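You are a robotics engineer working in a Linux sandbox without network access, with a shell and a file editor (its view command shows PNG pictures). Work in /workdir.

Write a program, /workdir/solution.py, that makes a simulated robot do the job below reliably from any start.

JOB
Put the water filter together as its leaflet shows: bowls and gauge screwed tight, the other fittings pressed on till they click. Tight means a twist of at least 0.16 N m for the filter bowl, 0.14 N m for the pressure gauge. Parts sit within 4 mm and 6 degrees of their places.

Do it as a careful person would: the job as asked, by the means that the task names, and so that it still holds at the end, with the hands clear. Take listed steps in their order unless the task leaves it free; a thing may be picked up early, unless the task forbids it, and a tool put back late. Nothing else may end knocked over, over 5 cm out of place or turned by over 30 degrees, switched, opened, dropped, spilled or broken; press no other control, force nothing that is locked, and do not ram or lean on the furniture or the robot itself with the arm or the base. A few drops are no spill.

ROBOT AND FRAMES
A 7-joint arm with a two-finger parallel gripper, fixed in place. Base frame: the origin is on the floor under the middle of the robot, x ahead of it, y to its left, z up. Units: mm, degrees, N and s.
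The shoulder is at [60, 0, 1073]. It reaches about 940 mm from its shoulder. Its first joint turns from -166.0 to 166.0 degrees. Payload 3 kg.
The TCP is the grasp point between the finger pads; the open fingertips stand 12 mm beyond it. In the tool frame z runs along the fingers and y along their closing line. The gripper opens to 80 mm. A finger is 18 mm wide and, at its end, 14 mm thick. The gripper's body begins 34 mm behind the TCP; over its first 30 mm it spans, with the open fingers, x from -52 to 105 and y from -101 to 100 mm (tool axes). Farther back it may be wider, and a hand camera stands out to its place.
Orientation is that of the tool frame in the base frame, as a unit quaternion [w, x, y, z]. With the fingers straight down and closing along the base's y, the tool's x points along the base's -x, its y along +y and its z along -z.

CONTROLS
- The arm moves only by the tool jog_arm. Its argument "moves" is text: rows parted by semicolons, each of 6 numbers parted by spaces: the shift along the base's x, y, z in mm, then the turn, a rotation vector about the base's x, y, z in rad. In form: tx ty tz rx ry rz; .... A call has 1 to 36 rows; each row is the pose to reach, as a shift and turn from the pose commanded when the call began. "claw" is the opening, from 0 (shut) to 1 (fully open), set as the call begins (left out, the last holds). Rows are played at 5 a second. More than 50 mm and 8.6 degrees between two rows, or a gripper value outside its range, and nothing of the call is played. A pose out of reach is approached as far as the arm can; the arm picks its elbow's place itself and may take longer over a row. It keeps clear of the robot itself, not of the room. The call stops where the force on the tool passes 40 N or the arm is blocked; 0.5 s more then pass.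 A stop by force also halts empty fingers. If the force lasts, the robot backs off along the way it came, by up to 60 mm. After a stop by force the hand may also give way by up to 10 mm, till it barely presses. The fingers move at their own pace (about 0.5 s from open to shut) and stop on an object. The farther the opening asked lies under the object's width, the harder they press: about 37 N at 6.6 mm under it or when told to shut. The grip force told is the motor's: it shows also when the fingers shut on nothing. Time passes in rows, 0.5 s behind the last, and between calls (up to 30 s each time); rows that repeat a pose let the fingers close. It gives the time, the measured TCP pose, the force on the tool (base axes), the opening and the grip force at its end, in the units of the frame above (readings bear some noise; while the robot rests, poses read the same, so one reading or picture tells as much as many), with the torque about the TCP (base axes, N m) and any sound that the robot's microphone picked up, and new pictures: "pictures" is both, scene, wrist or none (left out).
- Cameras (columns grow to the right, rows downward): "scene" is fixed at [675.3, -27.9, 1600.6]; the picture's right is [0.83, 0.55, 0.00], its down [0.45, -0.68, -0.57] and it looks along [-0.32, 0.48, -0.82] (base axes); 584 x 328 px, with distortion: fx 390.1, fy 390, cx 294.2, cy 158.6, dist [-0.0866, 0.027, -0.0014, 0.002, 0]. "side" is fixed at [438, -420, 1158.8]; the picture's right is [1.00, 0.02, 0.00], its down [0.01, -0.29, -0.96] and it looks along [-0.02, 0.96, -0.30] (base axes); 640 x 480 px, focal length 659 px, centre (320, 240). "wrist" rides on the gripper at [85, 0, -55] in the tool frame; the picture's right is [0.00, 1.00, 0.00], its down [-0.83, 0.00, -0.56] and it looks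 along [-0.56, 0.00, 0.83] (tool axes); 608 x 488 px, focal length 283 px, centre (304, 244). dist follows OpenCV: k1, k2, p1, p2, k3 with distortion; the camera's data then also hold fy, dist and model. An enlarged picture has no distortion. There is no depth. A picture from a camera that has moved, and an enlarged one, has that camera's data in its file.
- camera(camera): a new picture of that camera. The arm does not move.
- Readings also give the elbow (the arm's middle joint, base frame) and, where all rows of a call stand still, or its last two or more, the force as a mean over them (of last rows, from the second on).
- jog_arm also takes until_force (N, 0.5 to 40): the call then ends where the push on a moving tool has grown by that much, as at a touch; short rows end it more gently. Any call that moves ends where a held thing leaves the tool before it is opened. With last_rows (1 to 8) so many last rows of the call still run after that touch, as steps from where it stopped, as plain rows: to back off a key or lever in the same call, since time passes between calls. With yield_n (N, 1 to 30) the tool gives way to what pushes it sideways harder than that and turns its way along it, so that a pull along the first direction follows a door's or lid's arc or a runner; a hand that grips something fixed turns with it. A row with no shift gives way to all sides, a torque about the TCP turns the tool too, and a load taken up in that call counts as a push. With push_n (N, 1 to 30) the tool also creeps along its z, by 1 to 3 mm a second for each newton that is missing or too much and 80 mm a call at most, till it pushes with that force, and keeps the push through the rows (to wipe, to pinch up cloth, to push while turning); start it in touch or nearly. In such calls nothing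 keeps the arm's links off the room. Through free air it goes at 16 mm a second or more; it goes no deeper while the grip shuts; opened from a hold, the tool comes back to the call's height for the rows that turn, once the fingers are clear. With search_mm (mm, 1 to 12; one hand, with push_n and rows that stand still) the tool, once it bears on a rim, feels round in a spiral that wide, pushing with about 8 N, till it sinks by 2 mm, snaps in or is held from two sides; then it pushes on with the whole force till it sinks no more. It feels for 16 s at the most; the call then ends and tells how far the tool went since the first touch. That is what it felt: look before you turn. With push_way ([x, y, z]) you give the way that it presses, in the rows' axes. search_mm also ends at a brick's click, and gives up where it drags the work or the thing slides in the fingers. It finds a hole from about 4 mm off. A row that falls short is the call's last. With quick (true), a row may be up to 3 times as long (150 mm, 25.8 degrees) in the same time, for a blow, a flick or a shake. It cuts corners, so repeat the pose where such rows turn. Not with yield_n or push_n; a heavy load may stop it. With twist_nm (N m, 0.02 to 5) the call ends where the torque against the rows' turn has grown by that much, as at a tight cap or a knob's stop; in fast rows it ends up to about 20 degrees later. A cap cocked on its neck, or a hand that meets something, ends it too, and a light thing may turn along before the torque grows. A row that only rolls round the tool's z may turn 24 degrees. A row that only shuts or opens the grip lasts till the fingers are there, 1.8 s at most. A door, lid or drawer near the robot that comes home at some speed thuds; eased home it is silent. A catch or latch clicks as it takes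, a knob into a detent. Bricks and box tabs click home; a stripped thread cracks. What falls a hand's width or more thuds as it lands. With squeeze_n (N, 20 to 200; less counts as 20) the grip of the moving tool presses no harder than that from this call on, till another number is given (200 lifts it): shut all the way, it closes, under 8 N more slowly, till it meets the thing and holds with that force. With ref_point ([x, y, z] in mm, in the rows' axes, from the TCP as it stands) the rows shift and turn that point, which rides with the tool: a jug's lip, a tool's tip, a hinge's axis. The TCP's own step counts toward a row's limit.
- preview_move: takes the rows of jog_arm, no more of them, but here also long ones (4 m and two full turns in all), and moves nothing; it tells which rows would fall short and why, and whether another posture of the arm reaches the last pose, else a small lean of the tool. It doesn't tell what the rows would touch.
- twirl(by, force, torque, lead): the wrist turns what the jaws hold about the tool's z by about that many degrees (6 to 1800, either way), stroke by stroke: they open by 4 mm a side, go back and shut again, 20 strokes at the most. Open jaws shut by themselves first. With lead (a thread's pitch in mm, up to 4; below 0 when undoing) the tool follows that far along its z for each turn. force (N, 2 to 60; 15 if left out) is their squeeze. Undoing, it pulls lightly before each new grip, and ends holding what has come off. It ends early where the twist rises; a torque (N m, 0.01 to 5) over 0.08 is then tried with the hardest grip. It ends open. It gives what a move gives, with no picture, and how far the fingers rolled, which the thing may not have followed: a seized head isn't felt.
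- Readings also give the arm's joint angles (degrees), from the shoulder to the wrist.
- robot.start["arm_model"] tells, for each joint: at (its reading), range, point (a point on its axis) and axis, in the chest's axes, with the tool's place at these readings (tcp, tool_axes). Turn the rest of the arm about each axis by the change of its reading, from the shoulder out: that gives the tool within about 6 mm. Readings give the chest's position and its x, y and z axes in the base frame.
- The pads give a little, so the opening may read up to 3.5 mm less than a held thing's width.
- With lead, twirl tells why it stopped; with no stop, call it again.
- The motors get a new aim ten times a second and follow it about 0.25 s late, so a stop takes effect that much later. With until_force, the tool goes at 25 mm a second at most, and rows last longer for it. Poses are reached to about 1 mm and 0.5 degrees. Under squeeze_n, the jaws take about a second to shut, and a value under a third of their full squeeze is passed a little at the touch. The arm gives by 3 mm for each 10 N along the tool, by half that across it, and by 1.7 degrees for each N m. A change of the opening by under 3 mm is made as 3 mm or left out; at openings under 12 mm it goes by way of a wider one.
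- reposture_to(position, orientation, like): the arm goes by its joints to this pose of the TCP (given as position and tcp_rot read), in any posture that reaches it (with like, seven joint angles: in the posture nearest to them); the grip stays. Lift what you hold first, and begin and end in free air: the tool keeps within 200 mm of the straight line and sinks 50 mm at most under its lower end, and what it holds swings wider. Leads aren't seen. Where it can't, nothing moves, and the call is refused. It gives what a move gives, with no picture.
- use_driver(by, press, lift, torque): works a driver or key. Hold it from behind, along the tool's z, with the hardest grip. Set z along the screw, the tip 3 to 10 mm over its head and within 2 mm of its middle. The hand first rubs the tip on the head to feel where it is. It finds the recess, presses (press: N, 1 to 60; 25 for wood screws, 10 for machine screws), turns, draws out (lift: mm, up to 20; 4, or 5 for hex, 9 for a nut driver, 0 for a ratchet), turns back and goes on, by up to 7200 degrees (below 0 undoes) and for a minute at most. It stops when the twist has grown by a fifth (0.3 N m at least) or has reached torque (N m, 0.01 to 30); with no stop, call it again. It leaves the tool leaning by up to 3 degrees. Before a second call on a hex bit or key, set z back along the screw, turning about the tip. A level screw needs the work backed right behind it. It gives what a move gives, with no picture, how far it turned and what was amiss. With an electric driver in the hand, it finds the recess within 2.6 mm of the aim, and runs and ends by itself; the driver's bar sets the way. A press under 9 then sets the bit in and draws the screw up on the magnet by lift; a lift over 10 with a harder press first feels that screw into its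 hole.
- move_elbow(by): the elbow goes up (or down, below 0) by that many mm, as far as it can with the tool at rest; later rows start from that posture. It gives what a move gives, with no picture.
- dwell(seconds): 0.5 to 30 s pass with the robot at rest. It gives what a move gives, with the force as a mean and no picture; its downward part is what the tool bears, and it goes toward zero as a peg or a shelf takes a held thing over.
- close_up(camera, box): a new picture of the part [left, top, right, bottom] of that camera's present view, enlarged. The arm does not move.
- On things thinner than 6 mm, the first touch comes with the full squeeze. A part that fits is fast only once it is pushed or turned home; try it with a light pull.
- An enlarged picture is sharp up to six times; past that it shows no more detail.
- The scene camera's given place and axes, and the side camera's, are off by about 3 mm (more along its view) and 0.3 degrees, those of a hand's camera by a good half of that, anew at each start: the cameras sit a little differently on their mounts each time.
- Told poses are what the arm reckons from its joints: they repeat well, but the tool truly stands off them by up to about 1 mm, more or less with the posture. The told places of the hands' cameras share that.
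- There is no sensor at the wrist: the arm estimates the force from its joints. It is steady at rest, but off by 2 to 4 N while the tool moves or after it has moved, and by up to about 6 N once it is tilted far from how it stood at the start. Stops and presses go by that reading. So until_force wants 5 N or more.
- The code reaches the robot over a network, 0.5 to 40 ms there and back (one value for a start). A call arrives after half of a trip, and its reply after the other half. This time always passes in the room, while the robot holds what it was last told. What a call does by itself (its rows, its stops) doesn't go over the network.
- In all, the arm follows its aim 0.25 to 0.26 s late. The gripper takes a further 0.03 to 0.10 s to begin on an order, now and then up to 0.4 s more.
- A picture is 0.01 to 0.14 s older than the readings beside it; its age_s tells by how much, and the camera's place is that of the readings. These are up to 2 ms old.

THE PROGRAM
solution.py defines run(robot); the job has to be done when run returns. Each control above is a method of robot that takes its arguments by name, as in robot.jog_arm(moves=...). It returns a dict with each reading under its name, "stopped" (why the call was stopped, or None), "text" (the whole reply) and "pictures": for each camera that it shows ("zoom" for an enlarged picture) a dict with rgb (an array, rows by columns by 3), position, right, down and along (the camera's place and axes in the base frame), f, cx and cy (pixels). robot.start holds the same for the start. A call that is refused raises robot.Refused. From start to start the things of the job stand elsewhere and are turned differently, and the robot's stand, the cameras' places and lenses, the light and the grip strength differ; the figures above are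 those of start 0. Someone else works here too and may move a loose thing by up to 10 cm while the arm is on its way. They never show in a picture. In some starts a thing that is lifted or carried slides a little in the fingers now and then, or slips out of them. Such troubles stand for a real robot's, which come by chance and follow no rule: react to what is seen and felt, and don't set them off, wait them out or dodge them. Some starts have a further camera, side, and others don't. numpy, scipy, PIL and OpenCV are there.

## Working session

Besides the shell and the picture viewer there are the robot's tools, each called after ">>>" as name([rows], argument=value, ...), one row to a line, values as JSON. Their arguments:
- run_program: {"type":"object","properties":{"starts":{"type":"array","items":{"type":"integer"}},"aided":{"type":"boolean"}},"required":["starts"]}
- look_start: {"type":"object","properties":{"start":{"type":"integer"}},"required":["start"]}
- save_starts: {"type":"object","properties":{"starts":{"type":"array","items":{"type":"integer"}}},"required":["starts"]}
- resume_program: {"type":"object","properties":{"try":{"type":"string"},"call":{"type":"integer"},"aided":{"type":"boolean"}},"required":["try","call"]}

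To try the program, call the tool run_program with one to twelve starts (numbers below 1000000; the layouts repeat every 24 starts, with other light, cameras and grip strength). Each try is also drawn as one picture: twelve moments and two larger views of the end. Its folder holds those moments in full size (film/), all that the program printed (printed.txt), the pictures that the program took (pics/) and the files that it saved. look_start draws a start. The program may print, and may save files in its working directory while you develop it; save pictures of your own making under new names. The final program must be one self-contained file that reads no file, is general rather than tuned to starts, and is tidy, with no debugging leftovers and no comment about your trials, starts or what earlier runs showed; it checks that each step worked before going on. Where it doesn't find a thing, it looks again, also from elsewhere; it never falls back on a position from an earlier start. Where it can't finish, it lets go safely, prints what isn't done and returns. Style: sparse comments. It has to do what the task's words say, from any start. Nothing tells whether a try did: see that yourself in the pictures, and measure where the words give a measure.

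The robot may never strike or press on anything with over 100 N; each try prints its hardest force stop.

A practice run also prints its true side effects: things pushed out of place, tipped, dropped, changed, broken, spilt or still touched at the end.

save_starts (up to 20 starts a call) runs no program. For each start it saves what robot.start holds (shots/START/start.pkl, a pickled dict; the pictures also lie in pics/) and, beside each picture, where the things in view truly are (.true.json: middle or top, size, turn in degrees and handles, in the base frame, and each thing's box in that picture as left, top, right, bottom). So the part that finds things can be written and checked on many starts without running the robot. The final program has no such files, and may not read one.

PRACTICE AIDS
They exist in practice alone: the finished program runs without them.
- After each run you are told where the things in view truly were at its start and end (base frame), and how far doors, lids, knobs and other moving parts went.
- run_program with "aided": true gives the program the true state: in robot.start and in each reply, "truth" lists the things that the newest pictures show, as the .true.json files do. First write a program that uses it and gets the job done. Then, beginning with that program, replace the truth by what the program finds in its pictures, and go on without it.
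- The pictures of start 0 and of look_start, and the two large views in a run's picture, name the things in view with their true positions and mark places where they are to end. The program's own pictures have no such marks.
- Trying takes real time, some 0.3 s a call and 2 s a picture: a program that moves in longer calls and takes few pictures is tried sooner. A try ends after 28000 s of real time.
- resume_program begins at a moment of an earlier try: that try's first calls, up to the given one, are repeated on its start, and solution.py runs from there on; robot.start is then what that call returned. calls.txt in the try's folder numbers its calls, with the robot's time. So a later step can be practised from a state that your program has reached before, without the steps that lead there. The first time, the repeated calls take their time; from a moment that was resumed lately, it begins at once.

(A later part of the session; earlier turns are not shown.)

```bash
cd /workdir && cat prog/h_job.py; cat dev/log.py; cat v.sh lg.sh why.py ps.py resume.py
```

```text
# ---------------------------------------------------------------- the job

ON_POST = (0.7, 0.7, 4, 0.5, 0.5, 5)
FAST = (0.7, 0.7, 0.5, 0.5, 0.5, 10)
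SURVEY = np.array([(-70, 230), (-70, -190), (-130, 10)])


class Job:
    def __init__(self, robot):
        self.hand = Hand(robot)
        self.world = World(self.hand.arm)
        self.held = self.placed = self.vantage = None
        self.upset, self.troubles, self.flaws = False, 0, []
        self.chance = np.random.default_rng(0)
        scene = robot.start["pictures"]["scene"]
        eye, along = np.array(scene["position"]), np.array(scene["along"])
        self.search_at = (eye + along * (TABLE - eye[2]) / along[2])[:2]

    def travel(self, goal, floor=40):
        but, load = [], ()
        if self.held:
            but, load = [self.held.thing], apply(inv(self.held.grasp), self.held.thing.kind.skin)
        self.hand.travel(goal, self.world.relief(but), load, floor)

    def look(self):
        view = self.hand.look()
        if self.held:
            self.held.thing.pose = self.hand.pose @ inv(self.held.grasp)
        return view

    def look_down(self, spot):
        camera = self.hand.arm.over(spot, 460) @ turn(Z, 165) @ turn(Y, 34) @ DOWN
        self.travel(camera @ shift(-85, 0, 55), floor=150 if self.held else 300)
        view = self.look()
        if self.held:
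            view.fingers += [Solid(s.frame, s.half + 6, s.is_round) for s in self.held.thing.solids]
        return view

    def look_across(self, tool):
        """A picture with the hand at that place, turned a quarter to the easier side."""
        arm = self.hand.arm
        poses = pose(rotation(np.outer((-1, 1), Z) * np.pi / 2) @ tool[:3, :3], tool[:3, 3])
        q, reached = arm.postures(poses)
        self.travel(poses[np.where(reached, arm.strain(q), np.inf).argmin()])
        return self.look()

    def survey(self):
        """Looks over the table from above, from other places after each trouble, and takes stock."""
        hand, world = self.hand, self.world
        jitter = self.chance.normal(0, 40 * np.clip(self.troubles - 1, 0, 2), (4, 2))
        if world.ground is None and not hand.calibrate():
            self.look_down(self.search_at + jitter[3])
            hand.calibrate()
        views = [self.look_down(self.search_at + jitter[3])]
        middle = world.base.pose[:2, 3] if world.find_base(views) else self.search_at
        out = unit(middle - hand.arm.shoulder[:2])
        views += [self.look_down(middle + spot) for spot in (SURVEY + jitter[:3]) @ [out, (-out[1], out[0])]]
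        if world.ground is None:
            hand.gains = hand.gains * wood_gains(views, middle)
            for view in views:
                view.balance(hand.gains)
        if not world.find_base(views):
            raise Trouble("the base isn't to be seen")
        world.take_stock(views, self.held and self.held.thing, thorough=self.troubles > 1)
        missing = [kind.name for kind in PARTS if world.wanted(kind) > 0]
        if missing and self.troubles < 3:
            raise Trouble("not to be seen: " + ", ".join(missing))
        self.search_at = None
        if self.held and self.held.seat:
            self.reroute(straight=self.held.goal == "seat" and self.troubles % 2 == 1)

    def reroute(self, straight):
        move = self.world.route(self.held.thing, self.held.seat, straight, self.held)
        if move.cost < np.inf:
            self.held = move

    def confirm(self, thing, views):
        """Refits a thing. What two surveys have borne out is believed."""
        if self.world.follow(thing, views) is False and thing.doubts < 2:
            raise thing.trouble("isn't where it was")

    def check_room(self, tool, thing):
        points = cloud(shift(z=[2]) @ tool, self.hand.skin())
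        if not self.world.relief([thing]).margins(points)[0]:
            raise Trouble(f"no room for the hand at the {thing.kind.name}")

    def feel_down(self, goal, mm, force, leeway):
        if self.hand.descend(goal, mm, force) > leeway:
            self.world.snags.append(self.hand.pose[:3, 3])
            raise Trouble("something is in the way")

    def hover(self, thing, tool, opening):
        """Brings the hand over a thing, and gives `tool` anew for where the thing is then seen."""
        hand, world = self.hand, self.world
        grasp = inv(thing.pose) @ tool
        hand.open(opening)
        above = shift(z=max(60, Relief(thing.solids).rise(cloud(tool[None], hand.skin()))[0])) @ tool
        views = [self.look_across(above)] if thing.kind is SPOUT else []
        self.travel(above)
        if hand.pose[2, 3] > above[2, 3] + 20:
            self.feel_down(above, 5, 10, 5)
        views.append(self.look())
        if thing.seat:
            self.confirm(world.base, views)
        if not thing.seat or thing.kind is SPOUT:
            self.confirm(thing, views)
        self.check_room(thing.pose @ grasp, thing)
        return thing.pose @ grasp

    def straddle(self, thing, tool, width):
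        tool = self.hover(thing, tool, width + GAP)
        if self.hand.descend(tool, 5, 8) > 2:
            raise thing.trouble("doesn't fit between the fingers")
        return tool

    def grip(self, thing, grip, squeeze=60):
        self.hand.close(20 if thing.kind is SEAL else squeeze)
        if not -grip.give < self.hand.width - grip.width < 3:
            self.hand.open(grip.width + GAP)
            raise thing.trouble("wasn't caught")

    def let_go(self, width, back=0):
        self.held = None
        self.hand.release(width)
        self.hand.rise(60, back)

    def set_down(self, thing, T):
        """Notes a thing as left on the table, to be looked for there."""
        thing.pose, thing.seat, thing.doubts, self.search_at = T, None, 1, T[:2, 3]

    def set_home(self, thing):
        """Notes a thing as fitted, to be inspected from just above the hand's place."""
        self.placed, self.vantage = thing, inv(self.world.base.pose) @ shift(z=60) @ self.hand.aim

    def take(self, move):
        tool = self.straddle(move.thing, move.source @ move.grasp, move.grip.width)
        self.grip(move.thing, move.grip)
        off = inv(tool) @ self.hand.pose
        move.grasp = move.grasp @ shift(off[0, 3], 0, off[2, 3]) @ turn(Y, np.degrees(rotvec(off[:3, :3])[1]))
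        self.held, move.thing.seat = move, None

    def lower(self, tool):
        """Lowers the held thing onto its post, feeling for that if need be. The spout stops short of its click."""
        hand, seat = self.hand, self.held.seat
        depth, force = (3, 4) if seat.kind is SPOUT else (-2, 10)
        for _ in range(3):
            if hand.descend(shift(z=depth) @ tool, 3, 6) + depth < 4.5 or hand.push(force, search_mm=5):
                return
            if hand.pose[2, 3] - tool[2, 3] < (seat.lead_in - seat.thread) / 2:
                return
            tool = shift(*(hand.pose - tool)[:2, 3]) @ tool
        # A bowl may hang in its thread by now, so the screwing has to tell.
        if seat.kind is not BOWL:
            raise Trouble(f"the {seat.kind.name} doesn't go on")

    def square_up(self, place):
        """Leaves the spout on its stub and takes it by the level top of its arch, which turns it true to the pads."""
        hand, move = self.hand, self.held
        self.held, move.thing.pose, move.thing.seat = None, place, move.seat
        move.grasp = pose(move.grasp[:3, :3], (22, 0, 144))
        hand.open(move.grip.width + GAP + 4)
        hand.play(paced([hand.aim, place @ move.grasp], 5, 2) + [place @ move.grasp])
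        self.grip(move.thing, move.grip)
        self.held, move.thing.seat = move, None

    def press(self, place):
        hand, kind = self.hand, self.held.thing.kind
        if kind is SPOUT and "snap" not in hand.heard:
            self.square_up(place)
        for force in (10, 17, 24, 30, 30):
            if "snap" not in hand.heard:
                hand.push(force)
        hand.push(2, rows=5)
        if "snap" not in hand.heard:
            raise Trouble(f"the {kind.name} doesn't click")

    def deliver(self):
        hand, world, move = self.hand, self.world, self.held
        thing, seat, on_table = move.thing, move.seat, move.goal == "table"
        height = 30 if on_table else seat.lead_in - seat.thread + 10
        base = world.base.pose
        self.travel(shift(z=height) @ move.target @ move.grasp)
        for last in (False, True):
            if not on_table:
                self.confirm(world.base, [self.look()])
            moved = UPRIGHT if on_table else world.base.pose @ inv(base)
            tool = moved @ move.target @ move.grasp
            self.check_room(tool, thing)
            if last or hand.pose[2, 3] < tool[2, 3] + height + 25:
                break
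            self.feel_down(shift(z=height) @ tool, 5, 8, 5)
        hand.heard = ""
        if on_table:
            self.feel_down(shift(z=-3) @ tool, 3, 6, 20)
            self.set_down(thing, move.rest)
        else:
            self.lower(tool)
            if move.goal == "seat" and seat.clicks:
                self.press(moved @ move.rest)
            if move.goal == "seat" and not seat.turns:
                self.set_home(thing)
            thing.pose, thing.seat, thing.turned, thing.doubts = moved @ move.rest, seat, 0, 0
        self.let_go(move.grip.width, back=35 * (move.goal == "stub"))

    def screw(self, thing):
        """Turns a thing down stroke by stroke, slowly near the end, till it resists two grips in a row."""
        hand, seat = self.hand, thing.seat
        cost, first, span, grip = Planner(hand.arm, thing.kind).stroke(
            thing.pose, seat.thread, self.world.relief([thing]))
        if cost == np.inf:
            raise Trouble(f"no room to turn the {thing.kind.name}")
        first = self.straddle(thing, first, grip.width)
        axis, full, stops, gone = shift(*thing.pose[:3, 3]), 360 * seat.turns, 0, 0

        def helix(degrees, lead):
            depth = seat.thread * (min(thing.turned, full - 60) + lead) / full
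            return list(axis @ shift(z=-depth) @ turn(Z, -degrees) @ inv(axis) @ first)

        while stops < 2:
            if thing.turned > 2 * full:
                thing.seat = None
                raise thing.trouble("doesn't tighten")
            if gone:
                hand.release(grip.width)
                hand.play(helix(np.linspace(gone, 0, int(gone / 7.5) + 2)[1:], 0))
            self.grip(thing, grip, 25 if thing.kind is BOWL else 30)
            fast = np.clip(full - 60 - thing.turned, 0, span) * (not stops)
            angles = np.r_[np.arange(0, fast, 7.5), np.arange(fast, span, 1.5), span][1:]
            stopped = hand.play(helix(angles, angles + 60), twist_nm=0.45)
            gone = apart(hand.pose, first)[1]
            stops = (stops + 1 if gone < 10 else 1) if stopped else 0
            thing.turned += gone
        self.set_home(thing)
        self.let_go(grip.width)

    def inspect(self, thing):
        """Looks whether a thing sits in its place."""
        world, seat = self.world, thing.seat
        if apart(self.hand.pose, world.base.pose @ self.vantage)[0] > 10:
            self.travel(world.base.pose @ self.vantage)
        views = [self.look()]
        self.confirm(world.base, views)
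        others, place = world.solids([thing]), world.base.pose @ seat.place
        thing.pose, fast = place, seat.clicks or seat.turns
        T, score = best_fit(thing.kind, swivels(thing), views, others, 6, FAST if fast else ON_POST, place)
        shown = judge(thing.kind, T, views, others)[2] > 0.3
        self.placed = None
        if shown and not fast and (score < 0.2 or T[2, 3] > place[2, 3] + 4):
            thing.pose, thing.seat = T, seat if score >= 0.2 else None
            raise thing.trouble("isn't in its place")
        if score > 0.5 and not thing.kind.is_round and apart(T, place)[1] > 6:
            self.flaws.append(f"{thing.kind.name} (clicked on askew)")
        world.finish(thing)

    def recover(self):
        """Gets the hand clear after a trouble, and has the table surveyed."""
        hand, move = self.hand, self.held
        self.upset, self.troubles = False, self.troubles + 1
        if self.search_at is None:
            self.search_at = hand.pose[:2, 3]
            hand.arm.mishaps.append(hand.pose)
        hand.stay(3)
        if move and hand.width < move.grip.width - move.grip.give - 1:
            self.held = None
            if move.thing is self.world.base:
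                move.thing.pose = move.source
            else:
                self.world.things.remove(move.thing)
        if not self.held:
            hand.release(hand.width)
        hand.unwind()

    def advance(self):
        world = self.world
        waiting = [thing for thing in world.things if thing.seat and thing.seat.turns]
        if self.upset:
            self.recover()
        elif self.search_at is not None:
            self.survey()
        elif self.held:
            self.deliver()
        elif self.placed:
            self.inspect(self.placed)
        elif waiting:
            self.screw(waiting[0])
        else:
            move = world.next_move()
            if move is None:
                for thing in world.due():
                    thing.doubts += 1
                raise Trouble(f"no way to fit the {world.open_seats()[0].kind.name}")
            self.take(move)

    def fill_seat(self):
        """Works till one more seat is done, and tells whether that came about."""
        done, self.troubles = len(self.world.done), 0
        for _ in range(60):
            try:
                self.advance()
            except Trouble as trouble:
                print("Looking again:", trouble)
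                self.upset = True
            if len(self.world.done) > done or self.troubles > 10:
                break
        return len(self.world.done) > done

    def withdraw(self):
        """Sets down what is still held, and clears the hand."""
        hand = self.hand
        with suppress(Trouble):
            if self.held and self.held.seat:
                self.reroute(straight=False)
                self.deliver()
        with suppress(Trouble):
            if self.held:
                hand.descend(shift(z=TABLE - hand.pose[2, 3]) @ hand.pose, 5, 6)
            self.let_go(hand.width)
            hand.unwind()


def run(robot):
    job = Job(robot)
    while job.world.open_seats() and job.fill_seat():
        pass
    job.withdraw()
    left = job.flaws + [seat.kind.name for seat in SEATS if seat not in job.world.done]
    print("Not done: " + ", ".join(left) if left else "The filter is put together.")
import pickle, time, sys, traceback
np.set_printoptions(precision=1, suppress=True, linewidth=200)
ALL = [BASE, LEAFLET, HOLDER, *LIDS, *PARTS]
LOG, NCALL, JOB, STATES, LOOKS, RESUME = open("log.txt", "w"), [0], [None], [], [], None
def log(*a): print(*a, file=LOG, flush=True)
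def kidx(k): return 0 if k.name == "filter base" else ALL.index(k)
def snapshot(job):
    w, m = job.world, job.held
    return dict(call=NCALL[0], things=[(kidx(t.kind), t.pose.copy(), SEATS.index(t.seat) if t.seat else None, t.turned, t.doubts) for t in w.things],
        placed=job.placed and w.things.index(job.placed), vantage=job.vantage, upset=job.upset,
        done=[SEATS.index(s) for s in w.done], ground=w.ground, offset=job.hand.offset, gain=job.hand.gains, search_at=job.search_at, troubles=job.troubles,
        arm=job.hand.arm.__dict__, held=m and (w.things.index(m.thing) if m.thing in w.things else None, SEATS.index(m.seat) if m.seat else None, m.goal, m.rest, m.source, m.target, m.grasp, m.grip.__dict__, m.cost))
def restore(job, s):
    w = job.world
    w.things = [Thing(ALL[k], T, None if i is None else SEATS[i], *x) for k, T, i, *x in s["things"]]
    w.done = [SEATS[i] for i in s["done"]]; w.ground = s["ground"]
    w.base = next((t for t in w.things if t.kind is BASE), None)
    if w.base: w.base.kind = assembly(w.done); w.site = w.base.pose
    job.placed, job.vantage, job.upset = s.get('placed') and w.things[s['placed']], s.get('vantage'), s.get('upset', False)
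    job.hand.offset, job.hand.gains, job.search_at, job.troubles = s["offset"], np.reshape(s["gain"], (-1, int((np.size(s["gain"]) / 3) ** 0.5), 3)), s["search_at"], s["troubles"]
    if s["held"] and s["held"][0] is not None:
        i, seat, goal, rest, source, target, grasp, g, cost = s["held"]; t = w.things[i]
        job.held = Move(t, None if seat is None else SEATS[seat], goal, rest, source, target, grasp, t.kind.grips[g] if isinstance(g, int) else Grip(**g), cost)
CENTRE = {"filter base": (0,0,40), "seal": (0,0,6), "filter bowl": (0,0,66), "spout": (29.75,0,73), "inlet elbow": (7,0,16)}
def versus(thing):
    truth = JOB[0].hand.reading.get("truth") or []
    c = apply(thing.pose, CENTRE.get(thing.kind.name, thing.kind.middle))
    ts = [t for t in truth if thing.kind.name in t["name"]]
    if not ts: return ""
    t = min(ts, key=lambda t: norm(c - t["centre"]))
    return f"err {c - t['centre']} tilt {angle(thing.pose[:3,2], Z):.1f}/{t['tilt']} yaw {heading(thing.pose[:2,0]):.1f}/{t['yaw']}"
def wrap(cls, name, before=None, after=None):
    f = getattr(cls, name)
    def g(self, *a, **k):
        x = before(self, *a, **k) if before else None
        r = f(self, *a, **k)
        if after: after(self, r, x, *a, **k)
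        return r
    setattr(cls, name, g)
def after_call(h, r, x, control, **k):
    NCALL[0] += 1; d = h.reading
    if control == "preview_move":
        if "short" in d["text"]: log("  PREVIEW", d["text"][:150])
        return
    opts = {a: (round(b, 2) if isinstance(b, float) else b) for a, b in k.items() if a not in ("moves", "push_way", "box")}
    extra = [l for l in d["text"].splitlines() if "heard" in l or "felt" in l or "search" in l]
    log(f"    #{NCALL[0]} t{d['time']} n{k.get('moves', '').count(';') + 1} {opts} p{d['position']} F{d['ft_force']} Tz{d['wrist_torque'][2]} w{d['width']} g{d['grip_force']:.0f} q{[round(v) for v in d['joint angles']]}", (r or "")[:110], *extra)
wrap(Hand, "call", after=after_call)
def after_look(h, view, x, box=None):
    if not box:
        d = dict(view.__dict__); d.pop("fingers"); d["rgb"] = np.uint8(np.clip(view.rgb, 0, 255)); d["opening"] = h.width
        pickle.dump(dict(view=d, state=snapshot(JOB[0]), truth=h.reading.get("truth")), open(f"look{NCALL[0]:04d}.pkl", "wb"))
wrap(Hand, "look", after=after_look)
def after_follow(w, r, T, thing, views):
    s = judge(thing.kind, thing.pose, views, w.solids([thing]))
    if r is False or len(views) == 1: log(f"  follow {thing.kind.name} {r} score {s[0]:.2f} share {s[2]:.2f} moved {thing.pose[:3,3] - T[:3,3]} {apart(T, thing.pose)[1]:.1f}", versus(thing))
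wrap(World, "follow", lambda w, thing, views: thing.pose, after_follow)
wrap(Job, "lower", lambda job, tool, **k: (setattr(job.held.thing, "pose", job.hand.pose @ inv(job.held.grasp)), log("  in hand:", versus(job.held.thing))))
def lean_of(T): return int(angle(-T[:3, 2], Z))
def before_take(job, m): log(f"take {m.thing.kind.name} at {m.thing.middle} -> {m.goal} cost {m.cost:.1f} lean {lean_of(m.source @ m.grasp)},{lean_of(m.target @ m.grasp)} grip {m.thing.kind.grips.index(m.grip) if m.grip in m.thing.kind.grips else 'MAKESHIFT %.0f' % m.grip.width}")
wrap(Job, "take", before_take)
wrap(World, "refind", lambda w, t, v: t.pose, lambda w, r, T, t, v: log(f"  refind {t.kind.name} {r} doubts {t.doubts} moved {t.pose[:3,3] - T[:3,3]} {apart(T, t.pose)[1]:.1f}", versus(t)))
wrap(Job, "screw", lambda job, t: log("screw", t.kind.name), lambda job, r, x, t: log(f"  screwed {t.turned:.0f}"))
wrap(Job, "deliver", lambda job: log("deliver", job.held.thing.kind.name, job.held.goal))
wrap(Job, "survey", lambda job: log("survey"), lambda job, r, x: log("  missing", [k.name for k in PARTS if job.world.wanted(k) > 0], "leaflets", len(job.world.of(LEAFLET))))
_print = print
def print(*a, **k):
    _print(*a, **k)
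    if not k: log("TROUBLE" if "again" in a[0] else "PRINT", *a[1:] or a)
def before_advance(job):
    STATES.append(snapshot(job)); pickle.dump(STATES, open("states.pkl", "wb")); log(f"[{len(STATES) - 1}] call {NCALL[0]} cpu {time.process_time():.0f}")
wrap(Job, "advance", before_advance)
_init = Job.__init__
def init(job, robot):
    JOB[0] = job
    if RESUME is None: return _init(job, robot)
    s = pickle.loads(RESUME); NCALL[0] = s["call"]
    def arm_init(a, start): a.__dict__.update(s["arm"])
    Arm.__init__ = arm_init; Hand.calibrate = lambda h: True
    robot.start["pictures"] = {"scene": dict(position=[0, 0, 2000], along=[0, 0, -1])}
    _init(job, robot); restore(job, s)
Job.__init__ = init

_best_fit = best_fit
def best_fit(kind, starts, views, others, *how):
    R, score = _best_fit(kind, starts, views, others, *how)
    if len(how) > 1:
        T, spread, frame = starts[0], how[1], how[2]
        s = judge(kind, R, views, others); d = inv(frame) @ R @ inv(T) @ frame; hand = False
        log(f"  fit {'hand' if hand else 'seat'} {kind.name} score {judge(kind, T, views, others)[0]:.2f}>{score:.2f} share {s[2]:.2f} by {d[:3,3]} {np.degrees(rotvec(d[:3,:3]))}", "" if hand else versus(Thing(kind, R)))
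    return R, score
#!/bin/bash
# v.sh RUN [grep -v pattern]: compact log
grep -v "^\[\|${2:-pictures\|preview}" /workdir/runs/$1*/log.txt | sed 's/np.float64//g; s/  */ /g; s/ -0\. / 0 /g; s/ 0\. / 0 /g; s/the commanded.*//; s/the force on the tool changed by as much as was asked/TOUCH/; s/stopped in //; s/ t[0-9.]* n/ n/; s/until_force/uf/; s/follow filter base/base/; s/ Tz[-0-9.]*//' | tr -d "'," | cut -c1-${W:-140}
#!/bin/bash
# lg.sh RUN FROM TO [calls]: the log between two states
awk -v a="[$2]" -v b="[$3]" '$1==a{p=1} $1==b{p=0} p' /workdir/runs/$1*/log.txt | if [ -z "$4" ]; then grep -v "^    #"; else cat; fi | sed 's/np.float64//g; s/ -0\. / 0 /g; s/ 0\. / 0 /g; s/  */ /g; s/the commanded.*//; s/the force on the tool changed by as much as was asked/TOUCH/' | cut -c1-160
exec(open('/workdir/h.py').read())
ims=[]
for a in sys.argv[1:]:
    w=any_world(a); ims.append(top(w.things,0.5,a,w.ground))
    for seat in w.open_seats():
        for t in w.of(seat.kind):
            P=Planner(arm,t.kind); print(a,t.kind.name,t.middle.round(),'tilt',angle(t.pose[:3,2],Z).round(),'ease %.1f %.1f'%(P.ease(t.pose,w.relief([t])),P.ease(t.pose,w.relief(w.of(*PARTS)))),why(P,t.pose,w.relief([t])),'| seat %.1f'%P.ease(w.start_of(seat),w.relief([t])),why(P,w.start_of(seat),w.relief([t])),'base r %.0f a %.0f'%(w.reach(w.base.pose[:3,3]),angle(w.base.pose[:2,1],w.base.pose[:2,3]-[60,0])))
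save('top',grid(ims,min(3,len(ims))))
exec(open('/workdir/h.py').read())
SH={SEAL:'s',SEDIMENT:'W',CARBON:'K',CERAMIC:'O',BOWL:'B',GAUGE:'G',KNOB:'kn',CAP:'cap',ELBOW:'E',SPOUT:'sp'}
def simulate(w,stop=None):
    out=[]
    for it in range(45):
        if not w.open_seats(): return ' '.join(out)+f' OK{it}'
        m=w.next_move()
        if m is None: return ' '.join(out)+' STUCK '+str([s.kind.name for s in w.open_seats()])
        o=SH.get(m.thing.kind,'BASE')+('>FETCH' if m.grip not in m.thing.kind.grips else {'seat':'','table':'>t','stub':'>p'}[m.goal])
        if m.cost>3 or m.goal!='seat': o+=f'{m.cost:.0f}({lean(m.source@m.grasp)},{lean(m.target@m.grasp)})'
        if m.thing is w.base: o+=f'[r{w.reach(m.rest[:3,3]):.0f} a{w.askance(m.rest):.0f}]'
        w.put(m.thing,m.rest); m.thing.seat=m.seat if m.goal in('seat','stub') else None
        if m.goal=='seat':
            if m.seat.turns:
                r=Planner(arm,m.thing.kind).stroke(m.thing.pose,m.seat.thread,w.relief([m.thing]))
                if r[0]>3: o+=f'/{r[0]:.0f}:{r[2]:.0f}'
            w.finish(m.thing)
        out.append(o)
    return ' '.join(out)+' LOOP'
if __name__=='__main__':
  for s in sys.argv[1:]:
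    t0=time.time(); w=any_world(s); o=simulate(w); print(s,f'{time.time()-t0:.0f}s',o,flush=True)
    if 'OK' not in o: dump_world(w,s.replace(':','_'))
# resume.py RUN K [python statements editing s]: writes dev/_resume.py for state K of that run; prints the call number
exec(open('/workdir/h.py').read())
w,s=load_state(sys.argv[1],int(sys.argv[2]))
s['gain']=np.float16(s['gain'])
if len(sys.argv)>3: exec(sys.argv[3])
open('/workdir/dev/_resume.py','w').write('RESUME = '+repr(pickle.dumps(s))+'\n'); print('call',s['call'])
```

```bash
cd /workdir && cat prog/c_vision.py; cat h.py
```

```text
# ---------------------------------------------------------------- vision

# Bounds on log(red/green), log(blue/green) and the brightest channel.
COLOURS = {
    "red": ((0.6, 2.5), (-0.42, 0.2), (30, 999)),
    "orange": ((0.29, 0.72), (-1.0, -0.41), (65, 999)),
    "yellow": ((-0.03, 0.36), (-2.5, -0.55), (80, 999)),
    "green": ((-2.0, -0.35), (-1.0, -0.15), (25, 999)),
    "blue": ((-1.2, -0.17), (0.24, 1.3), (30, 999)),
    "bluish": ((-1.2, 0.2), (0.12, 1.3), (30, 999)),
    "black": ((-0.12, 0.12), (-0.1, 0.2), (1, 95)),
    "white": ((-0.08, 0.09), (-0.13, 0.1), (125, 999)),
    "steel": ((-0.1, 0.1), (-0.1, 0.14), (55, 999)),
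    "clear": ((-0.25, 0.11), (-0.1, 0.3), (50, 999)),
    "pad": ((-0.15, 0.15), (-0.15, 0.2), (1, 100)),
    "dark": ((-3, 3), (-3, 3), (1, 45)),
    "mirror": ((-3, 3), (-3, 3), (1, 999)),
}
RESTING = (30, 30, 0.001, 0.001, 0.001, 30)
PERCHED = (30, 30, 3, 0.001, 0.001, 30)
TUMBLED = (30, 30, 10, 20, 20, 30)
CELL = 12
CELLS = np.insert((np.indices((201, 201)).T - 100.0) * CELL, 2, TABLE, -1)
WOOD = np.array([89, 68.5, 54])


def shades(rgb):
    logs = np.log(rgb + 4)
    return np.stack([logs[..., 0] - logs[..., 1], logs[..., 2] - logs[..., 1], 0.4 * logs.max(-1)], -1)


def limits(colour):
    red, blue, bright = COLOURS[colour]
    return np.array([red, blue, 0.4 * np.log(np.add(bright, 4))], np.float32).T


def likeness(shade, bounds):
    beyond = np.maximum(bounds[..., 0, :] - shade, shade - bounds[..., 1, :]).max(-1)
    return np.clip(1 - beyond / 0.1, 0, 1)


class View:
    """A picture, with its camera and the fingers that stand in it."""

    def __init__(self, picture, tool, opening, offset, gains):
        self.raw = cv2.GaussianBlur(np.asarray(picture["rgb"], np.float32), (0, 0), 0.6)
        self.axes = np.array([picture["right"], picture["down"], picture["along"]], float)
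        self.eye = np.array(picture["position"], float) + tool[:3, :3] @ offset
        self.f, self.centre = picture["f"], np.array([picture["cx"], picture["cy"]]) - 0.5
        self.size = np.array(self.raw.shape[1::-1])
        self.tool = tool
        self.fingers = [Solid(tool @ s.frame, s.half + 1.5) for s in fingers(opening) + [PALM]]
        self.balance(gains)

    def balance(self, gains):
        """Corrects the colours by the gains of the table's cells, and overexposed ones by the gains far off."""
        rays = self.rays(np.indices(self.size).T)
        spots = self.eye[:2] + rays[..., :2] * (TABLE - self.eye[2]) / np.minimum(rays[..., 2:], -0.1)
        cells = np.float32((spots - CELLS[0, 0, :2]) / CELL)
        gain = cv2.remap(np.float32(gains), cells, None, cv2.INTER_LINEAR, borderMode=cv2.BORDER_REPLICATE)
        burnt = np.clip((self.raw.max(-1, keepdims=True) - 150) / 80, 0, 1)
        self.rgb = self.raw * (gain + burnt * (np.float32(gains[0, 0]) - gain))

    def project(self, points):
        local = (points - self.eye) @ self.axes.T
        depth = np.maximum(local[..., 2], 1)
        return self.centre + self.f * local[..., :2] / depth[..., None], depth

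    def rays(self, pixels):
        return unit((pixels - self.centre) / self.f @ self.axes[:2] + self.axes[2])

    def within(self, pixels):
        return ((pixels > 3) & (pixels < self.size - 4)).all(-1)

    def sample(self, pixels):
        flat = np.clip(pixels, -1, self.size).astype(np.float32).reshape(-1, 2)
        rows = np.resize(flat, (len(flat) // 1000 + 1, 1000, 2))
        rgb = cv2.remap(self.rgb, rows, None, cv2.INTER_LINEAR, borderMode=cv2.BORDER_REPLICATE)
        return rgb.reshape(-1, 3)[:len(flat)].reshape(pixels.shape[:-1] + (3,))


def outline(solids, edges, poses, eye, n):
    """Points on the outline as seen from the eye, their outward ways, lengths and colours."""
    eye = apply(inv(poses), eye[None])
    steps = (np.arange(n) + 0.5) / n * 2 - 1
    pieces = []
    for solid in solids:
        if not (solid.colour and solid.is_round):
            continue
        radius, _, half = solid.half
        axis, middle = solid.frame[:3, 2], solid.frame[:3, 3]
        height = ((eye - middle) @ axis)[..., None]
        aside = eye - middle - height * axis + 1e-6 * solid.frame[:3, 0]
        front = unit(aside)
        side = np.cross(axis, front)
        limb = np.arccos(np.minimum(1, radius / norm(aside, axis=-1, keepdims=True)))
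        for end in (-1, 1):
            out = np.cos(limb) * front + end * np.sin(limb) * side
            if half > 1:
                pieces.append((middle + radius * out + half * steps[:, None] * axis, axis, out,
                               2 * half / n * (limb > 0), solid.colour))
            if solid.rims:
                facing = end * height > half
                arc = np.where(facing, np.pi - limb, limb)
                around = arc * steps[:, None] + np.pi * facing
                out = np.cos(around) * front + np.sin(around) * side
                along = np.cross(axis, out)
                point = middle + radius * out + end * half * axis
                away = radius * out + end * half * axis
                pieces.append((point, along, away, 2 * arc * radius / n, solid.colour))
    for start, end, out, colour in edges:
        pieces.append(((start + end) / 2 + steps[:, None] * (end - start) / 2, unit(end - start), out,
                       norm(end - start) / n, colour))
    points, along, out, length = (
        np.concatenate([np.broadcast_to(piece[k], (len(poses), n, 3)) for piece in pieces], 1) for k in range(4))
    across = np.cross(along, unit(points - eye))
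    length = length[..., 0] * norm(across, axis=-1)
    across = unit(across) * np.sign((across * out).sum(-1, keepdims=True))
    colours = np.repeat([piece[4] for piece in pieces], n)
    return apply(poses, points), across @ poses[:, :3, :3].transpose(0, 2, 1), length, colours


def bounds_of(colours):
    names, index = np.unique(colours, return_inverse=True)
    return np.array([limits(name) for name in names])[index]


def agreement(view, points, outward, bounds, slack):
    """How well each point lies between the thing's colour and another, from 0 to 1."""
    inner, outer = (shades(view.sample(view.project(points + side * slack * outward)[0])) for side in (-1, 1))
    contrast = np.minimum(1, norm(inner - outer, axis=-1) / 0.16)
    # Green and blue are the only colours that the table and the base never take on.
    strictness = np.where(bounds[..., 1, 0] < 0, 0.9, 0.35)
    return likeness(inner, bounds) * contrast * (1 - strictness * likeness(outer, bounds))


def seen_outline(kind, T, view, others, n=20):
    """The part of the outline that nothing hides and that has no like colour behind it."""
    solids = sum(kind.looks(T), [])
    points, outward, length, colours = outline(solids, kind.edges, T[None], view.eye, n)
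    points, outward, length = points[0], outward[0], length[0]
    pixels, depth = view.project(points)
    seen = view.within(pixels) & (length > 1e-3)
    aside = outward * np.maximum(0.8, 1.5 * depth / view.f)[:, None]
    rays = np.stack([points, points + aside, points - aside]) - view.eye
    own = [solid.moved(T) for solid in solids]
    for solid in own + others:
        middle = solid.frame[:3, 3] - view.eye
        if norm(np.cross(unit(rays[1]), middle), axis=1).min() < norm(solid.half) + 3:
            entry = solid.entry(view.eye, rays)
            seen &= entry[0] > 1 - (1.2 if solid in own else 2.5) / depth
            if solid not in own:
                seen &= (entry[1] > 1 - 3 / depth) & ((entry[2] == np.inf) | (colours != solid.colour))
            seen &= (entry[1] == np.inf) | (colours != solid.colour)
    return points[seen], outward[seen], length[seen], colours[seen]


def find_edges(view, points, outward, colours, reach):
    """For each point the plane through the eye and the nearest fitting edge, and its weight."""
    pixels, depth = view.project(points)
    rays = unit(points - view.eye)
    along = unit(view.project(points + 0.1 * np.cross(rays, outward))[0] - pixels)
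    normal = along[:, ::-1] * [1, -1]
    normal *= np.sign((normal * (view.project(points + 0.1 * outward)[0] - pixels)).sum(1, keepdims=True))
    spread = np.maximum(reach * view.f / depth, 1.5)[:, None]
    span = int(min(1.6 * spread.max(), 60)) + 4
    steps = np.arange(-span, span + 1)
    profile = view.sample(pixels[:, None] + steps[:, None] * normal[:, None])
    like = likeness(shades(profile), bounds_of(colours)[:, None])
    change = norm(profile[:, 3:-1] - profile[:, 1:-3], axis=-1) / (profile[:, 2:-2].max(-1) + 40)
    slope = norm(profile[:, 3:-1] - profile[:, 1:-3], axis=-1)
    merit = np.minimum(change, 0.15 + 0.2 * change) * (0.1 + like[:, :-4]) * (1 - 0.6 * like[:, 4:])
    merit[:, 1:-1] *= (slope[:, 1:-1] >= slope[:, :-2]) & (slope[:, 1:-1] >= slope[:, 2:])
    merit *= np.exp(-(steps[2:-2] / spread) ** 2)
    best = merit[:, 1:-1].argmax(1) + 1
    rows = np.arange(len(best))
    before, at, after = (slope[rows, best + k] for k in (-1, 0, 1))
    offset = steps[best + 2] + np.clip(0.5 * (after - before) / (2 * at - before - after + 1e-6), -0.5, 0.5)
    found = pixels + offset[:, None] * normal
    planes = unit(np.cross(view.rays(found), view.rays(found + along)))
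    return planes, np.minimum(1, merit[rows, best] / 0.1)


def fit(kind, T, views, others, reach, spread=RESTING, frame=None):
    """Moves the pose onto the edges in the views, by about `spread` (mm, degrees) in `frame`."""
    if frame is None:
        frame = shift(*Thing(kind, T).middle)
    stiffness = np.diag(1 / (np.array(spread) * np.repeat([1, np.pi / 180], 3)) ** 2)
    local, move = inv(frame) @ T, np.zeros(6)
    stiffness[3:, 3:] += 1e6 * kind.is_round * np.outer(local[:3, 2], local[:3, 2])
    for scale in (1, 0.6, 0.3, 0.15):
        data = []
        for view in views:
            points, outward, length, colours = seen_outline(kind, T, view, others + view.fingers)
            if len(points):
                planes, weight = find_edges(view, points, outward, colours, reach * scale)
                pixel = view.project(points)[1] / view.f
                data.append((apply(inv(T), points), planes @ frame[:3, :3], planes @ (view.eye - frame[:3, 3]),
                             pixel, weight * np.minimum(1, length / pixel / 3)))
        if not data:
            break
        points, planes, level, pixel, weight = map(np.concatenate, zip(*data))
        for _ in range(4):
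            arms = apply(pose(rotation(move[3:]), np.zeros(3)) @ local, points)
            miss = level - ((arms + move[:3]) * planes).sum(1)
            J = np.hstack([planes, np.cross(arms, planes)])
            trust = weight / (1 + (miss / np.maximum(0.6 * pixel, reach * scale / 3)) ** 2) / (0.8 * pixel) ** 2
            move += np.linalg.solve(J.T * trust @ J + stiffness, J.T @ (trust * miss) - stiffness @ move)
        T = frame @ pose(rotation(move[3:]), move[:3]) @ local
    return T


def judge(kind, T, views, others):
    """How well the views bear the pose out (0 to 1), and the length and the share of outline that they show."""
    good = total = share = 0.0
    for view in views:
        points, outward, length, colours = seen_outline(kind, T, view, others + view.fingers)
        if len(points):
            slack = np.maximum(1.2, 1.6 * view.project(points)[1] / view.f)[:, None]
            good += length @ agreement(view, points, outward, bounds_of(colours), slack)
            total += length.sum()
            share += length.sum() / outline(sum(kind.looks(T), []), kind.edges, T[None], view.eye, 4)[2].sum()
    return good / (total + 10), total, share


def best_fit(kind, starts, views, others, *how):
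    """The best of the fits from several starts, and its score."""
    fits = [fit(kind, T, views, others, *how) for T in starts]
    return max(((T, judge(kind, T, views, others)[0]) for T in fits), key=lambda entry: entry[1])


def rough_scores(kind, poses, view, n):
    """How well the view shows the marks in each pose, by n points on each piece of outline."""
    scores = []
    for batch in np.array_split(poses, len(poses) // 4000 + 1):
        points, outward, length, colours = outline(kind.looks(poses[0])[0], kind.edges, batch, view.eye, n)
        good = agreement(view, points, outward, bounds_of(colours), kind.slack)
        shown = length * view.within(view.project(points)[0])
        scores.append((good * shown).sum(1) / np.maximum(shown.sum(1), 0.6 * length.sum(1)))
    return np.concatenate(scores)


def guesses(kind, rest, view, others, region):
    """Likely poses of a thing that rests this way, from the patches of its colour."""
    marks = kind.looks(rest)[0]
    anchor = apply(rest, marks[0].frame[:3, 3])
    level = TABLE + anchor[2]
    pixel = max(view.eye[2] - level, 60) / view.f
    like = likeness(shades(view.rgb), limits(marks[0].colour))
    near, wide = (cv2.GaussianBlur(like, (0, 0), min(30, k * marks[0].half[0] / pixel)) for k in (0.6, 1.8))
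    stands_out = near - 0.8 * wide
    step = max(1, round(kind.slack / pixel))
    pixels = np.argwhere(near[::step, ::step] > 0.015)[:, ::-1] * step
    pixels = pixels[np.argsort(-stands_out[pixels[:, 1], pixels[:, 0]])]
    rays = view.rays(pixels)
    distance = (level - view.eye[2]) / np.minimum(rays[:, 2], -1e-3)
    spots = view.eye + rays * distance[:, None]
    free = region(spots[:, :2])
    for solid in others + view.fingers:
        if solid.colour != "clear":
            free[free] = solid.entry(view.eye, rays[free]) > distance[free] + 3
    count = 1 if kind.is_round and abs(rest[2, 2]) > 0.9 else kind.headings
    spots = spots[free][:max(8000, 30000 // count)]
    turned = turn(Z, np.arange(count) * 360 / count) @ shift(*-anchor) @ rest
    alike = apply(turned, [mark.frame[:3, 3] for mark in marks if mark.colour == marks[0].colour])
    pixels = np.clip(view.project(spots[:, None, None] + alike)[0].round(), 0, view.size - 1).astype(int)
    merit = stands_out[pixels[..., 1], pixels[..., 0]]
    merit = merit[..., 0] + merit.mean(-1)
    spot, way = np.unravel_index(np.argsort(-merit, None)[:max(30000, 1000 * count)], merit.shape)
    poses = shift(*spots[spot].T) @ turned[way]
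    for n, keep in ((2, 1500), (8, 300)):
        if len(poses):
            poses = poses[np.argsort(-rough_scores(kind, poses, view, n))[:keep]]
    return poses


def overlaps(thing, others):
    """Whether the thing would stand inside another. It may stand on a block or around a post."""
    core = np.array([apply(s.frame, [(0, 0, -0.6 * s.half[2]), (0, 0, 0), (0, 0, 0.6 * s.half[2])])
                     for s in thing.solids[:2]]).reshape(-1, 3)
    grow = min(thing.kind.solids[0].half[0], 15) / 2
    sizes = (0.8 * s.half + grow if s.colour and s.half[2] > 1 else s.half * (not s.is_round) for s in others)
    return any((np.abs(apply(inv(s.frame), core)) < size).all(1).any() for s, size in zip(others, sizes))


def candidates(kind, rests, count, views, others, region):
    """The likeliest distinct poses for each way of resting, with their rough scores in the two best views."""
    for rest in rests:
        poses = np.concatenate([guesses(kind, rest, view, others, region) for view in views])
        if not len(poses):
            continue
        scores = np.sort([rough_scores(kind, poses, view, 8) for view in views], 0)[-2:].mean(0)
        middles = apply(poses, kind.middle[None])[:, 0]
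        for _ in range(count):
            if scores.max() > 0.15:
                best = scores.argmax()
                yield poses[best], scores[best]
                alike = np.trace(poses[:, :3, :3] @ poses[best, :3, :3].T, axis1=1, axis2=2) > 2.5
                scores[alike & (norm(middles - middles[best], axis=1) < 4 * kind.slack)] = 0


def detect(kind, count, views, others, region, hints=(), thorough=False):
    """Up to `count` things of a kind that the views show in a region of the table, the surest first."""
    starts = [(T, RESTING, 0) for T in hints]
    starts += [(T, RESTING, 0) for T, _ in candidates(kind, kind.rests, count + 3, views, others, region)]
    for rests, spread, handicap in ((kind.perches, PERCHED, 0.05), (kind.tumbles, TUMBLED, 0.12)) * thorough:
        odd = sorted(candidates(kind, rests, 2, views, others, region), key=lambda entry: -entry[1])
        starts += [(T, spread, handicap) for T, _ in odd[:len(rests)]]
    least, rated = kind.sure - 0.1 * (thorough or len(hints) > 0), []
    for start, spread, handicap in starts:
        T = fit(kind, start, views, others, 2 * kind.slack, spread)
        if max(apart(T, start)) > 2:
            T = fit(kind, T, views, others, 2 * kind.slack, spread)
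        score, length, _ = judge(kind, T, views, others)
        if score - handicap > least and apply(T, kind.skin)[:, 2].min() > TABLE - 4:
            rated.append(((score - handicap - least + 0.05) * length, Thing(kind, T)))
    found = []
    for _, thing in sorted(rated, key=lambda entry: -entry[0]):
        if len(found) < count and not overlaps(thing, others + [s for t in found for s in t.solids]):
            found.append(thing)
    return found


def wood_gains(views, middle):
    """For each cell of the table the gains that undo the light there, as told by the wood's colour."""
    pixels = [view.project(CELLS)[0] for view in views]
    casts = np.log(np.array([view.sample(p) + 1 for view, p in zip(views, pixels)]) / WOOD)
    # Sunlight makes the wood brighter and warmer, but leaves these two blends of the channels alone.
    blends = casts @ np.array([(18, -26, 8), (0, 5.6, -8)]).T
    seen = np.array([view.within(p) for view, p in zip(views, pixels)])
    near = seen & (np.abs(blends[..., 0]) < 1.8) & (norm(CELLS[..., :2] - middle, axis=-1) < 250)
    wood = seen & (norm(blends - np.median(blends[near], 0), axis=-1) < 1)
    wood = wood * cv2.GaussianBlur(wood.mean(0), (0, 0), 1.2) ** 3
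    cast = usual = np.median(casts[near], 0)
    for _ in range(3):
        weight = wood / (1 + (norm(casts - cast, axis=-1) / 0.3) ** 2)
        sums = (weight[..., None] * np.insert(casts - usual, 3, 1, -1)).sum(0)
        sums = cv2.GaussianBlur(sums, (0, 0), 2.5) + 0.1 * cv2.GaussianBlur(sums, (0, 0), 8)
        cast = usual + sums[..., :3] / (sums[..., 3:] + 0.005)
    # Paler things than wood gain less in brightness.
    return np.exp(0.4 * (cast - usual).mean(-1, keepdims=True) - cast)


def white_gain(view, opening):
    """The gains that make the fingers' white a neutral grey."""
    spots = [(8.7, side * (opening / 2 + 12), z) for side in (-1, 1) for z in np.arange(-3, 6)]
    return 165 / np.median(view.sample(view.project(apply(view.tool, spots))[0]), 0).reshape(1, 1, 3)


def camera_offset(view, opening):
    """How far the camera stands off its told place (tool axes), from the edges of the pads."""
    lines = [((8.7, 9.5, -5), (8.7, 9.5, 6), Y), ((-7, 8.2, -6.2), (7, 8.2, -6.2), Y),
             ((8.7, 1.5, 9.3), (8.7, 7, 9.3), Z), ((-8.7, 1.5, -6.2), (-8.7, 7, -6.2), -X)]
    edges = [((np.array(a) + Y * opening / 2) * mirror, (np.array(b) + Y * opening / 2) * mirror, out * mirror, "pad")
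             for a, b, out in lines for mirror in ((1, 1, 1), (1, -1, 1))]
    pads = Kind("pads", [], edges=edges)
    view.fingers = []
    T = view.tool
    for reach in (4, 1):
        T = fit(pads, T, [view], [], reach, (10, 10, 10, 0.01, 0.01, 0.01), T)
    return (inv(T) @ view.tool)[:3, 3], judge(pads, T, [view], [])[0]


# common offline harness: exec(open('/workdir/h.py').read())
import sys,time,pickle,glob,json,os,re
exec(''.join(open(f).read()+'\n' for f in sorted(glob.glob('/workdir/prog/*.py'))))
from PIL import Image
np.set_printoptions(precision=1,suppress=True,linewidth=160)
def L(f): return pickle.load(open(f,'rb'))
def save(n,im): Image.fromarray(im).save('/workdir/tmp/'+n+'.png')
ALL=[BASE,LEAFLET,HOLDER,*LIDS,*PARTS]
arm=Arm(L('/workdir/shots/0/start.pkl'))
def kind_of(n,c): return [k for k in ALL if k.name==n and (n!='jar lid' or k.marks[0].colour==c)][0]
def mkview(d):
    v=View.__new__(View); v.__dict__.update(d); v.u8=d['rgb']; v.rgb=np.float32(d['rgb']); v.size=np.array(v.rgb.shape[1::-1])
    v.fingers=[Solid(v.tool@s.frame,s.half+1.5) for s in fingers(d.get('opening',80))+[PALM]]; return v
def draw(v,things,s=2):
    im=cv2.resize(np.uint8(np.clip(v.rgb,0,255)),None,fx=s,fy=s,interpolation=cv2.INTER_CUBIC)
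    for t in things:
        if not (t.kind.marks or t.kind.edges): continue
        oth=[x for o in things if o is not t for x in o.solids]+v.fingers
        P=seen_outline(t.kind,t.pose,v,oth)[0]
        for u in v.project(P)[0]: cv2.circle(im,(int((u[0]+.5)*s),int((u[1]+.5)*s)),1 if s>1.5 else 0,(0,255,0),-1)
    return im
def rundir(run): return glob.glob(f'/workdir/runs/{run}*')[0]
def state_world(s):
    w=World(arm); arm.mishaps=[]
    w.things=[Thing(ALL[k],T,None if i is None else SEATS[i],tu,x[-1] if x else 0) for k,T,i,tu,*x in s['things']]; w.done=[SEATS[i] for i in s['done']]; w.ground=s['ground']
    if w.of(BASE): w.base=w.of(BASE)[0]; w.base.kind=assembly(w.done); w.site=w.base.pose
    return w
def old(run,s):
    if int(run[:3])<=22:
        sw=lambda i:{10:11,11:10}.get(i,i)
        s['things']=[(k,T,sw(i),tu) for k,T,i,tu in s['things']]; s['done']=[sw(i) for i in s['done']]
        if s['held']: s['held']=(s['held'][0],sw(s['held'][1]),*s['held'][2:])
    return s
def load_state(run,k): s=old(run,L(rundir(run)+'/states.pkl')[k]); return state_world(s),s
def load_look(run,call):
    d=L(rundir(run)+f'/look{call:04d}.pkl'); s=old(run,d['state']); v=mkview(d['view']); w=state_world(s); held=None
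    ps=[p for p in sorted(glob.glob(rundir(run)+'/pics/*_wrist.png'),key=lambda p:int(os.path.basename(p).split('_')[0])) if '/000_' not in p]; ls=looks(run)
    if 'raw' in d['view']: v.balance(s['gain'])
    elif len(ps)==len(ls):
        rgb=cv2.GaussianBlur(np.float32(Image.open(ps[ls.index(call)]).convert('RGB'))*np.float32(s['gain']),(0,0),0.6)
        assert np.abs(np.clip(rgb,0,255)-v.rgb).mean()<2
        v.rgb=rgb
    if s['held'] and s['held'][0] is not None: held=w.things[s['held'][0]]; held.pose=v.tool@inv(s['held'][6])
    return v,w,held,d
def looks(run): return sorted(int(f[-8:-4]) for f in glob.glob(rundir(run)+'/look*.pkl'))
def world_of(s):
    w=World(arm); arm.mishaps=[]; w.things=[Thing(kind_of(n,c),T) for n,c,T in L(f'/workdir/tmp/worlds/{s}.pkl')]; w.base=w.of(BASE)[0]; w.site=w.base.pose
    w.ground=cv2.convexHull(np.float32([t.pose[:2,3] if t.kind is LEAFLET else t.middle[:2] for t in w.things]))
    return w
def any_world(a): return load_state(a.split(':')[0],int(a.split(':')[1]))[0] if ':' in a else world_of(int(a))
def lean(T): return int(angle(-T[:3,2],Z))
def solids(things): return [s for t in things for s in t.solids]
COL={'red':(255,40,40),'orange':(255,150,0),'green':(0,200,0),'blue':(60,60,255),'black':(0,0,0),'white':(255,255,255),'clear':(150,200,255),'yellow':(255,255,0),None:(120,120,120)}
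def top(things,s=0.5,label='',ground=None):
    e=unit([t for t in things if t.kind is LEAFLET or t.kind.name=='filter base'][0].pose[:2,3]-[60,0]); n=np.array([e[1],-e[0]])
    im=np.full((int(700*s),int(960*s),3),(190,160,130),np.uint8)
    def px(p): p=p[...,:2]-[60,0]; return np.stack([(p@n+480)*s,(1000-p@e)*s],-1)
    for r in (500,600,700,800,900): cv2.circle(im,tuple(int(x) for x in px(np.array([60,0.]))),int(r*s),(160,130,100) if r!=800 else (100,60,40),1)
    for so in sorted(solids(things),key=lambda so:so.surface(30)[:,2].max()):
        cv2.fillConvexPoly(im,cv2.convexHull(px(so.surface(5)).astype(np.int32)),COL.get(so.colour,(200,200,200)))
    if ground is not None: cv2.polylines(im,[px(ground.reshape(-1,2)).astype(np.int32)],True,(255,0,255),1)
    cv2.putText(im,label,(5,20),0,0.7,(0,0,0),2)
    return im
def grid(ims,cols):
    ims=list(ims)
    while len(ims)%cols: ims.append(ims[0]*0)
    return np.vstack([np.hstack(ims[i:i+cols]) for i in range(0,len(ims),cols)])
def why(P,T,relief):
    poses=T@P.kind.symmetries
    tools=(poses[:,None]@P.grasps).reshape(-1,4,4); op=np.tile(P.widths+GAP,len(poses))
    lean, slope = angle(tools[:, :3, 2], -Z), np.abs(90 - angle(tools[:, :3, 1], Z))
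    ok=(lean<92)&(slope<20); tools,op,lean=tools[ok],op[ok],lean[ok]
    if not len(op): return 'no grasp'
    q,ok=arm.postures(tools); n0=len(ok); tools,op,q,lean=tools[ok],op[ok],q[ok],lean[ok]
    if not len(q): return 'no ik'
    own=Relief(Thing(P.kind,poses[0]).solids)
    tips, body = cloud(tools, finger_skin(op)), cloud(tools, HAND_SKIN)
    joints = arm.forward(q)[1]
    links = np.concatenate([joints[:, 4:5] + share * (joints[:, 3:4] - joints[:, 4:5]) + LINK_SKIN for share in (0, 0.2, 0.4)], 1).transpose(2,0,1)
    T=dict(tipT=tips[2].min(1)>TABLE+1.5,bodyT=body[2].min(1)>TABLE+4,ownT=own.margins(tips)>0,ownB=own.margins(body)>1,links=relief.rise(links)<0,tips=relief.margins(tips)>0,body=relief.margins(body)>2)
    a=np.ones(len(q),bool); o=f'ik {len(q)}/{n0} lean {lean.min():.0f}-{lean.max():.0f} '
    for k,v in T.items(): a&=v; o+=f'{k} {a.sum()} '
    return o

def dump_world(w,name):
    pickle.dump(dict(things=[(0 if t is w.base else ALL.index(t.kind),t.pose,SEATS.index(t.seat) if t.seat else None,t.turned,t.doubts) for t in w.things],done=[SEATS.index(s) for s in w.done],ground=w.ground),open(f'/workdir/tmp/stuck_{name}.pkl','wb'))
_any_world=any_world
def any_world(a): return state_world(L(f'/workdir/tmp/stuck_{a[1:]}.pkl')) if a[0]=='@' else _any_world(a)
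def surveys(run):
    """[(calls of the 4 looks)] for each survey in the log"""
    out=[]; cur=None
    for l in open(rundir(run)+'/log.txt'):
        if l.startswith('survey'): cur=[]; out.append(cur)
        elif l[0]=='[': cur=None
        elif cur is not None and "'wrist'}" in l and 'box' not in l and "'camera'" not in l: cur.append(int(re.search(r'#(\d+)',l)[1]))
    return [c[-4:] for c in out if len(c)>=4]
```

```bash
cd /workdir && grep "^\[\|^take\|TROUBLE\|missing\|PRINT" runs/048_start116*/log.txt | grep -B1 "^take\|TROUBLE\|PRINT" | grep -v "^--" | cut -c1-140 | paste - - | cut -c1-170 | head -70
```

```text
[1] call 15 cpu 115	take drain cap at [341.2 546.5 739.9] -> table cost 3.8 lean 0,0 grip 0
[4] call 39 cpu 130	take filter base at [457.8 606.3 770. ] -> table cost 0.9 lean 22,22 grip 0
[7] call 64 cpu 142	take seal at [198.6 520.7 736. ] -> seat cost 0.5 lean 0,0 grip 0
[10] call 77 cpu 145	take seal at [196.8 700.8 736. ] -> seat cost 1.5 lean 0,0 grip 0
[13] call 91 cpu 146	take seal at [359.5 746.3 736. ] -> seat cost 2.1 lean 7,7 grip 1
[16] call 105 cpu 148	take sediment cartridge at [146.4 645.8 777.5] -> seat cost 0.0 lean 0,0 grip 0
[19] call 118 cpu 152	take ceramic cartridge at [281.2 704.8 777.5] -> seat cost 0.0 lean 0,0 grip 0
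[22] call 131 cpu 156	take carbon cartridge at [333.5 818.5 777.5] -> seat cost 1.8 lean 22,22 grip 0
[25] call 144 cpu 160	take filter bowl at [514.2 382.  758.5] -> seat cost 4.9 lean 52,37 grip 1
[29] call 194 cpu 172	take filter bowl at [635.6 463.3 758.5] -> table cost 7.0 lean 0,0 grip 0
[30] call 201 cpu 178	TROUBLE stopped in row 5: the held thing left the tool; the commanded pose is now the measured one
[33] call 219 cpu 196	take filter bowl at [585.9 439.5 758.5] -> table cost 7.0 lean 0,0 grip 0
[36] call 243 cpu 217	take filter bowl at [192.5 652.2 758.5] -> seat cost 4.0 lean 52,37 grip 0
[40] call 296 cpu 225	take filter bowl at [602.2 661.1 758.5] -> seat cost 5.8 lean 45,44 grip 0
[41] call 304 cpu 230	TROUBLE something is in the way
[43] call 311 cpu 230	TROUBLE not to be seen: drain cap
[48] call 354 cpu 261	take filter bowl at [204.4 555.3 796. ] -> seat cost 0.0 lean 0,0 grip 0
[49] call 360 cpu 264	TROUBLE stopped in row 5: the held thing left the tool; the commanded pose is now the measured one
[52] call 378 cpu 277	take filter bowl at [204.9 557.1 796. ] -> seat cost 0.0 lean 0,0 grip 0
[56] call 431 cpu 283	take pressure gauge at [282.3 513.8 744.1] -> seat cost 2.0 lean 14,15 grip 0
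[60] call 540 cpu 288	take drain cap at [297.3 457.2 739.9] -> seat cost 4.0 lean 22,22 grip 0
[63] call 558 cpu 291	take tap knob at [365.6 468.7 741.9] -> seat cost 2.7 lean 15,14 grip 0
[66] call 579 cpu 294	TROUBLE no way to fit the inlet elbow
[69] call 595 cpu 308	TROUBLE no way to fit the inlet elbow
[72] call 610 cpu 322	TROUBLE no way to fit the inlet elbow
[75] call 625 cpu 570	TROUBLE no way to fit the inlet elbow
[78] call 640 cpu 809	TROUBLE no way to fit the inlet elbow
[81] call 655 cpu 1045	TROUBLE no way to fit the inlet elbow
[84] call 670 cpu 1282	TROUBLE no way to fit the inlet elbow
[87] call 685 cpu 1516	TROUBLE no way to fit the inlet elbow
[90] call 700 cpu 1763	TROUBLE no way to fit the inlet elbow
[93] call 715 cpu 2007	TROUBLE no way to fit the inlet elbow
[96] call 730 cpu 2238	TROUBLE no way to fit the inlet elbow
[97] call 730 cpu 2239	PRINT Not done: inlet elbow, spout
```

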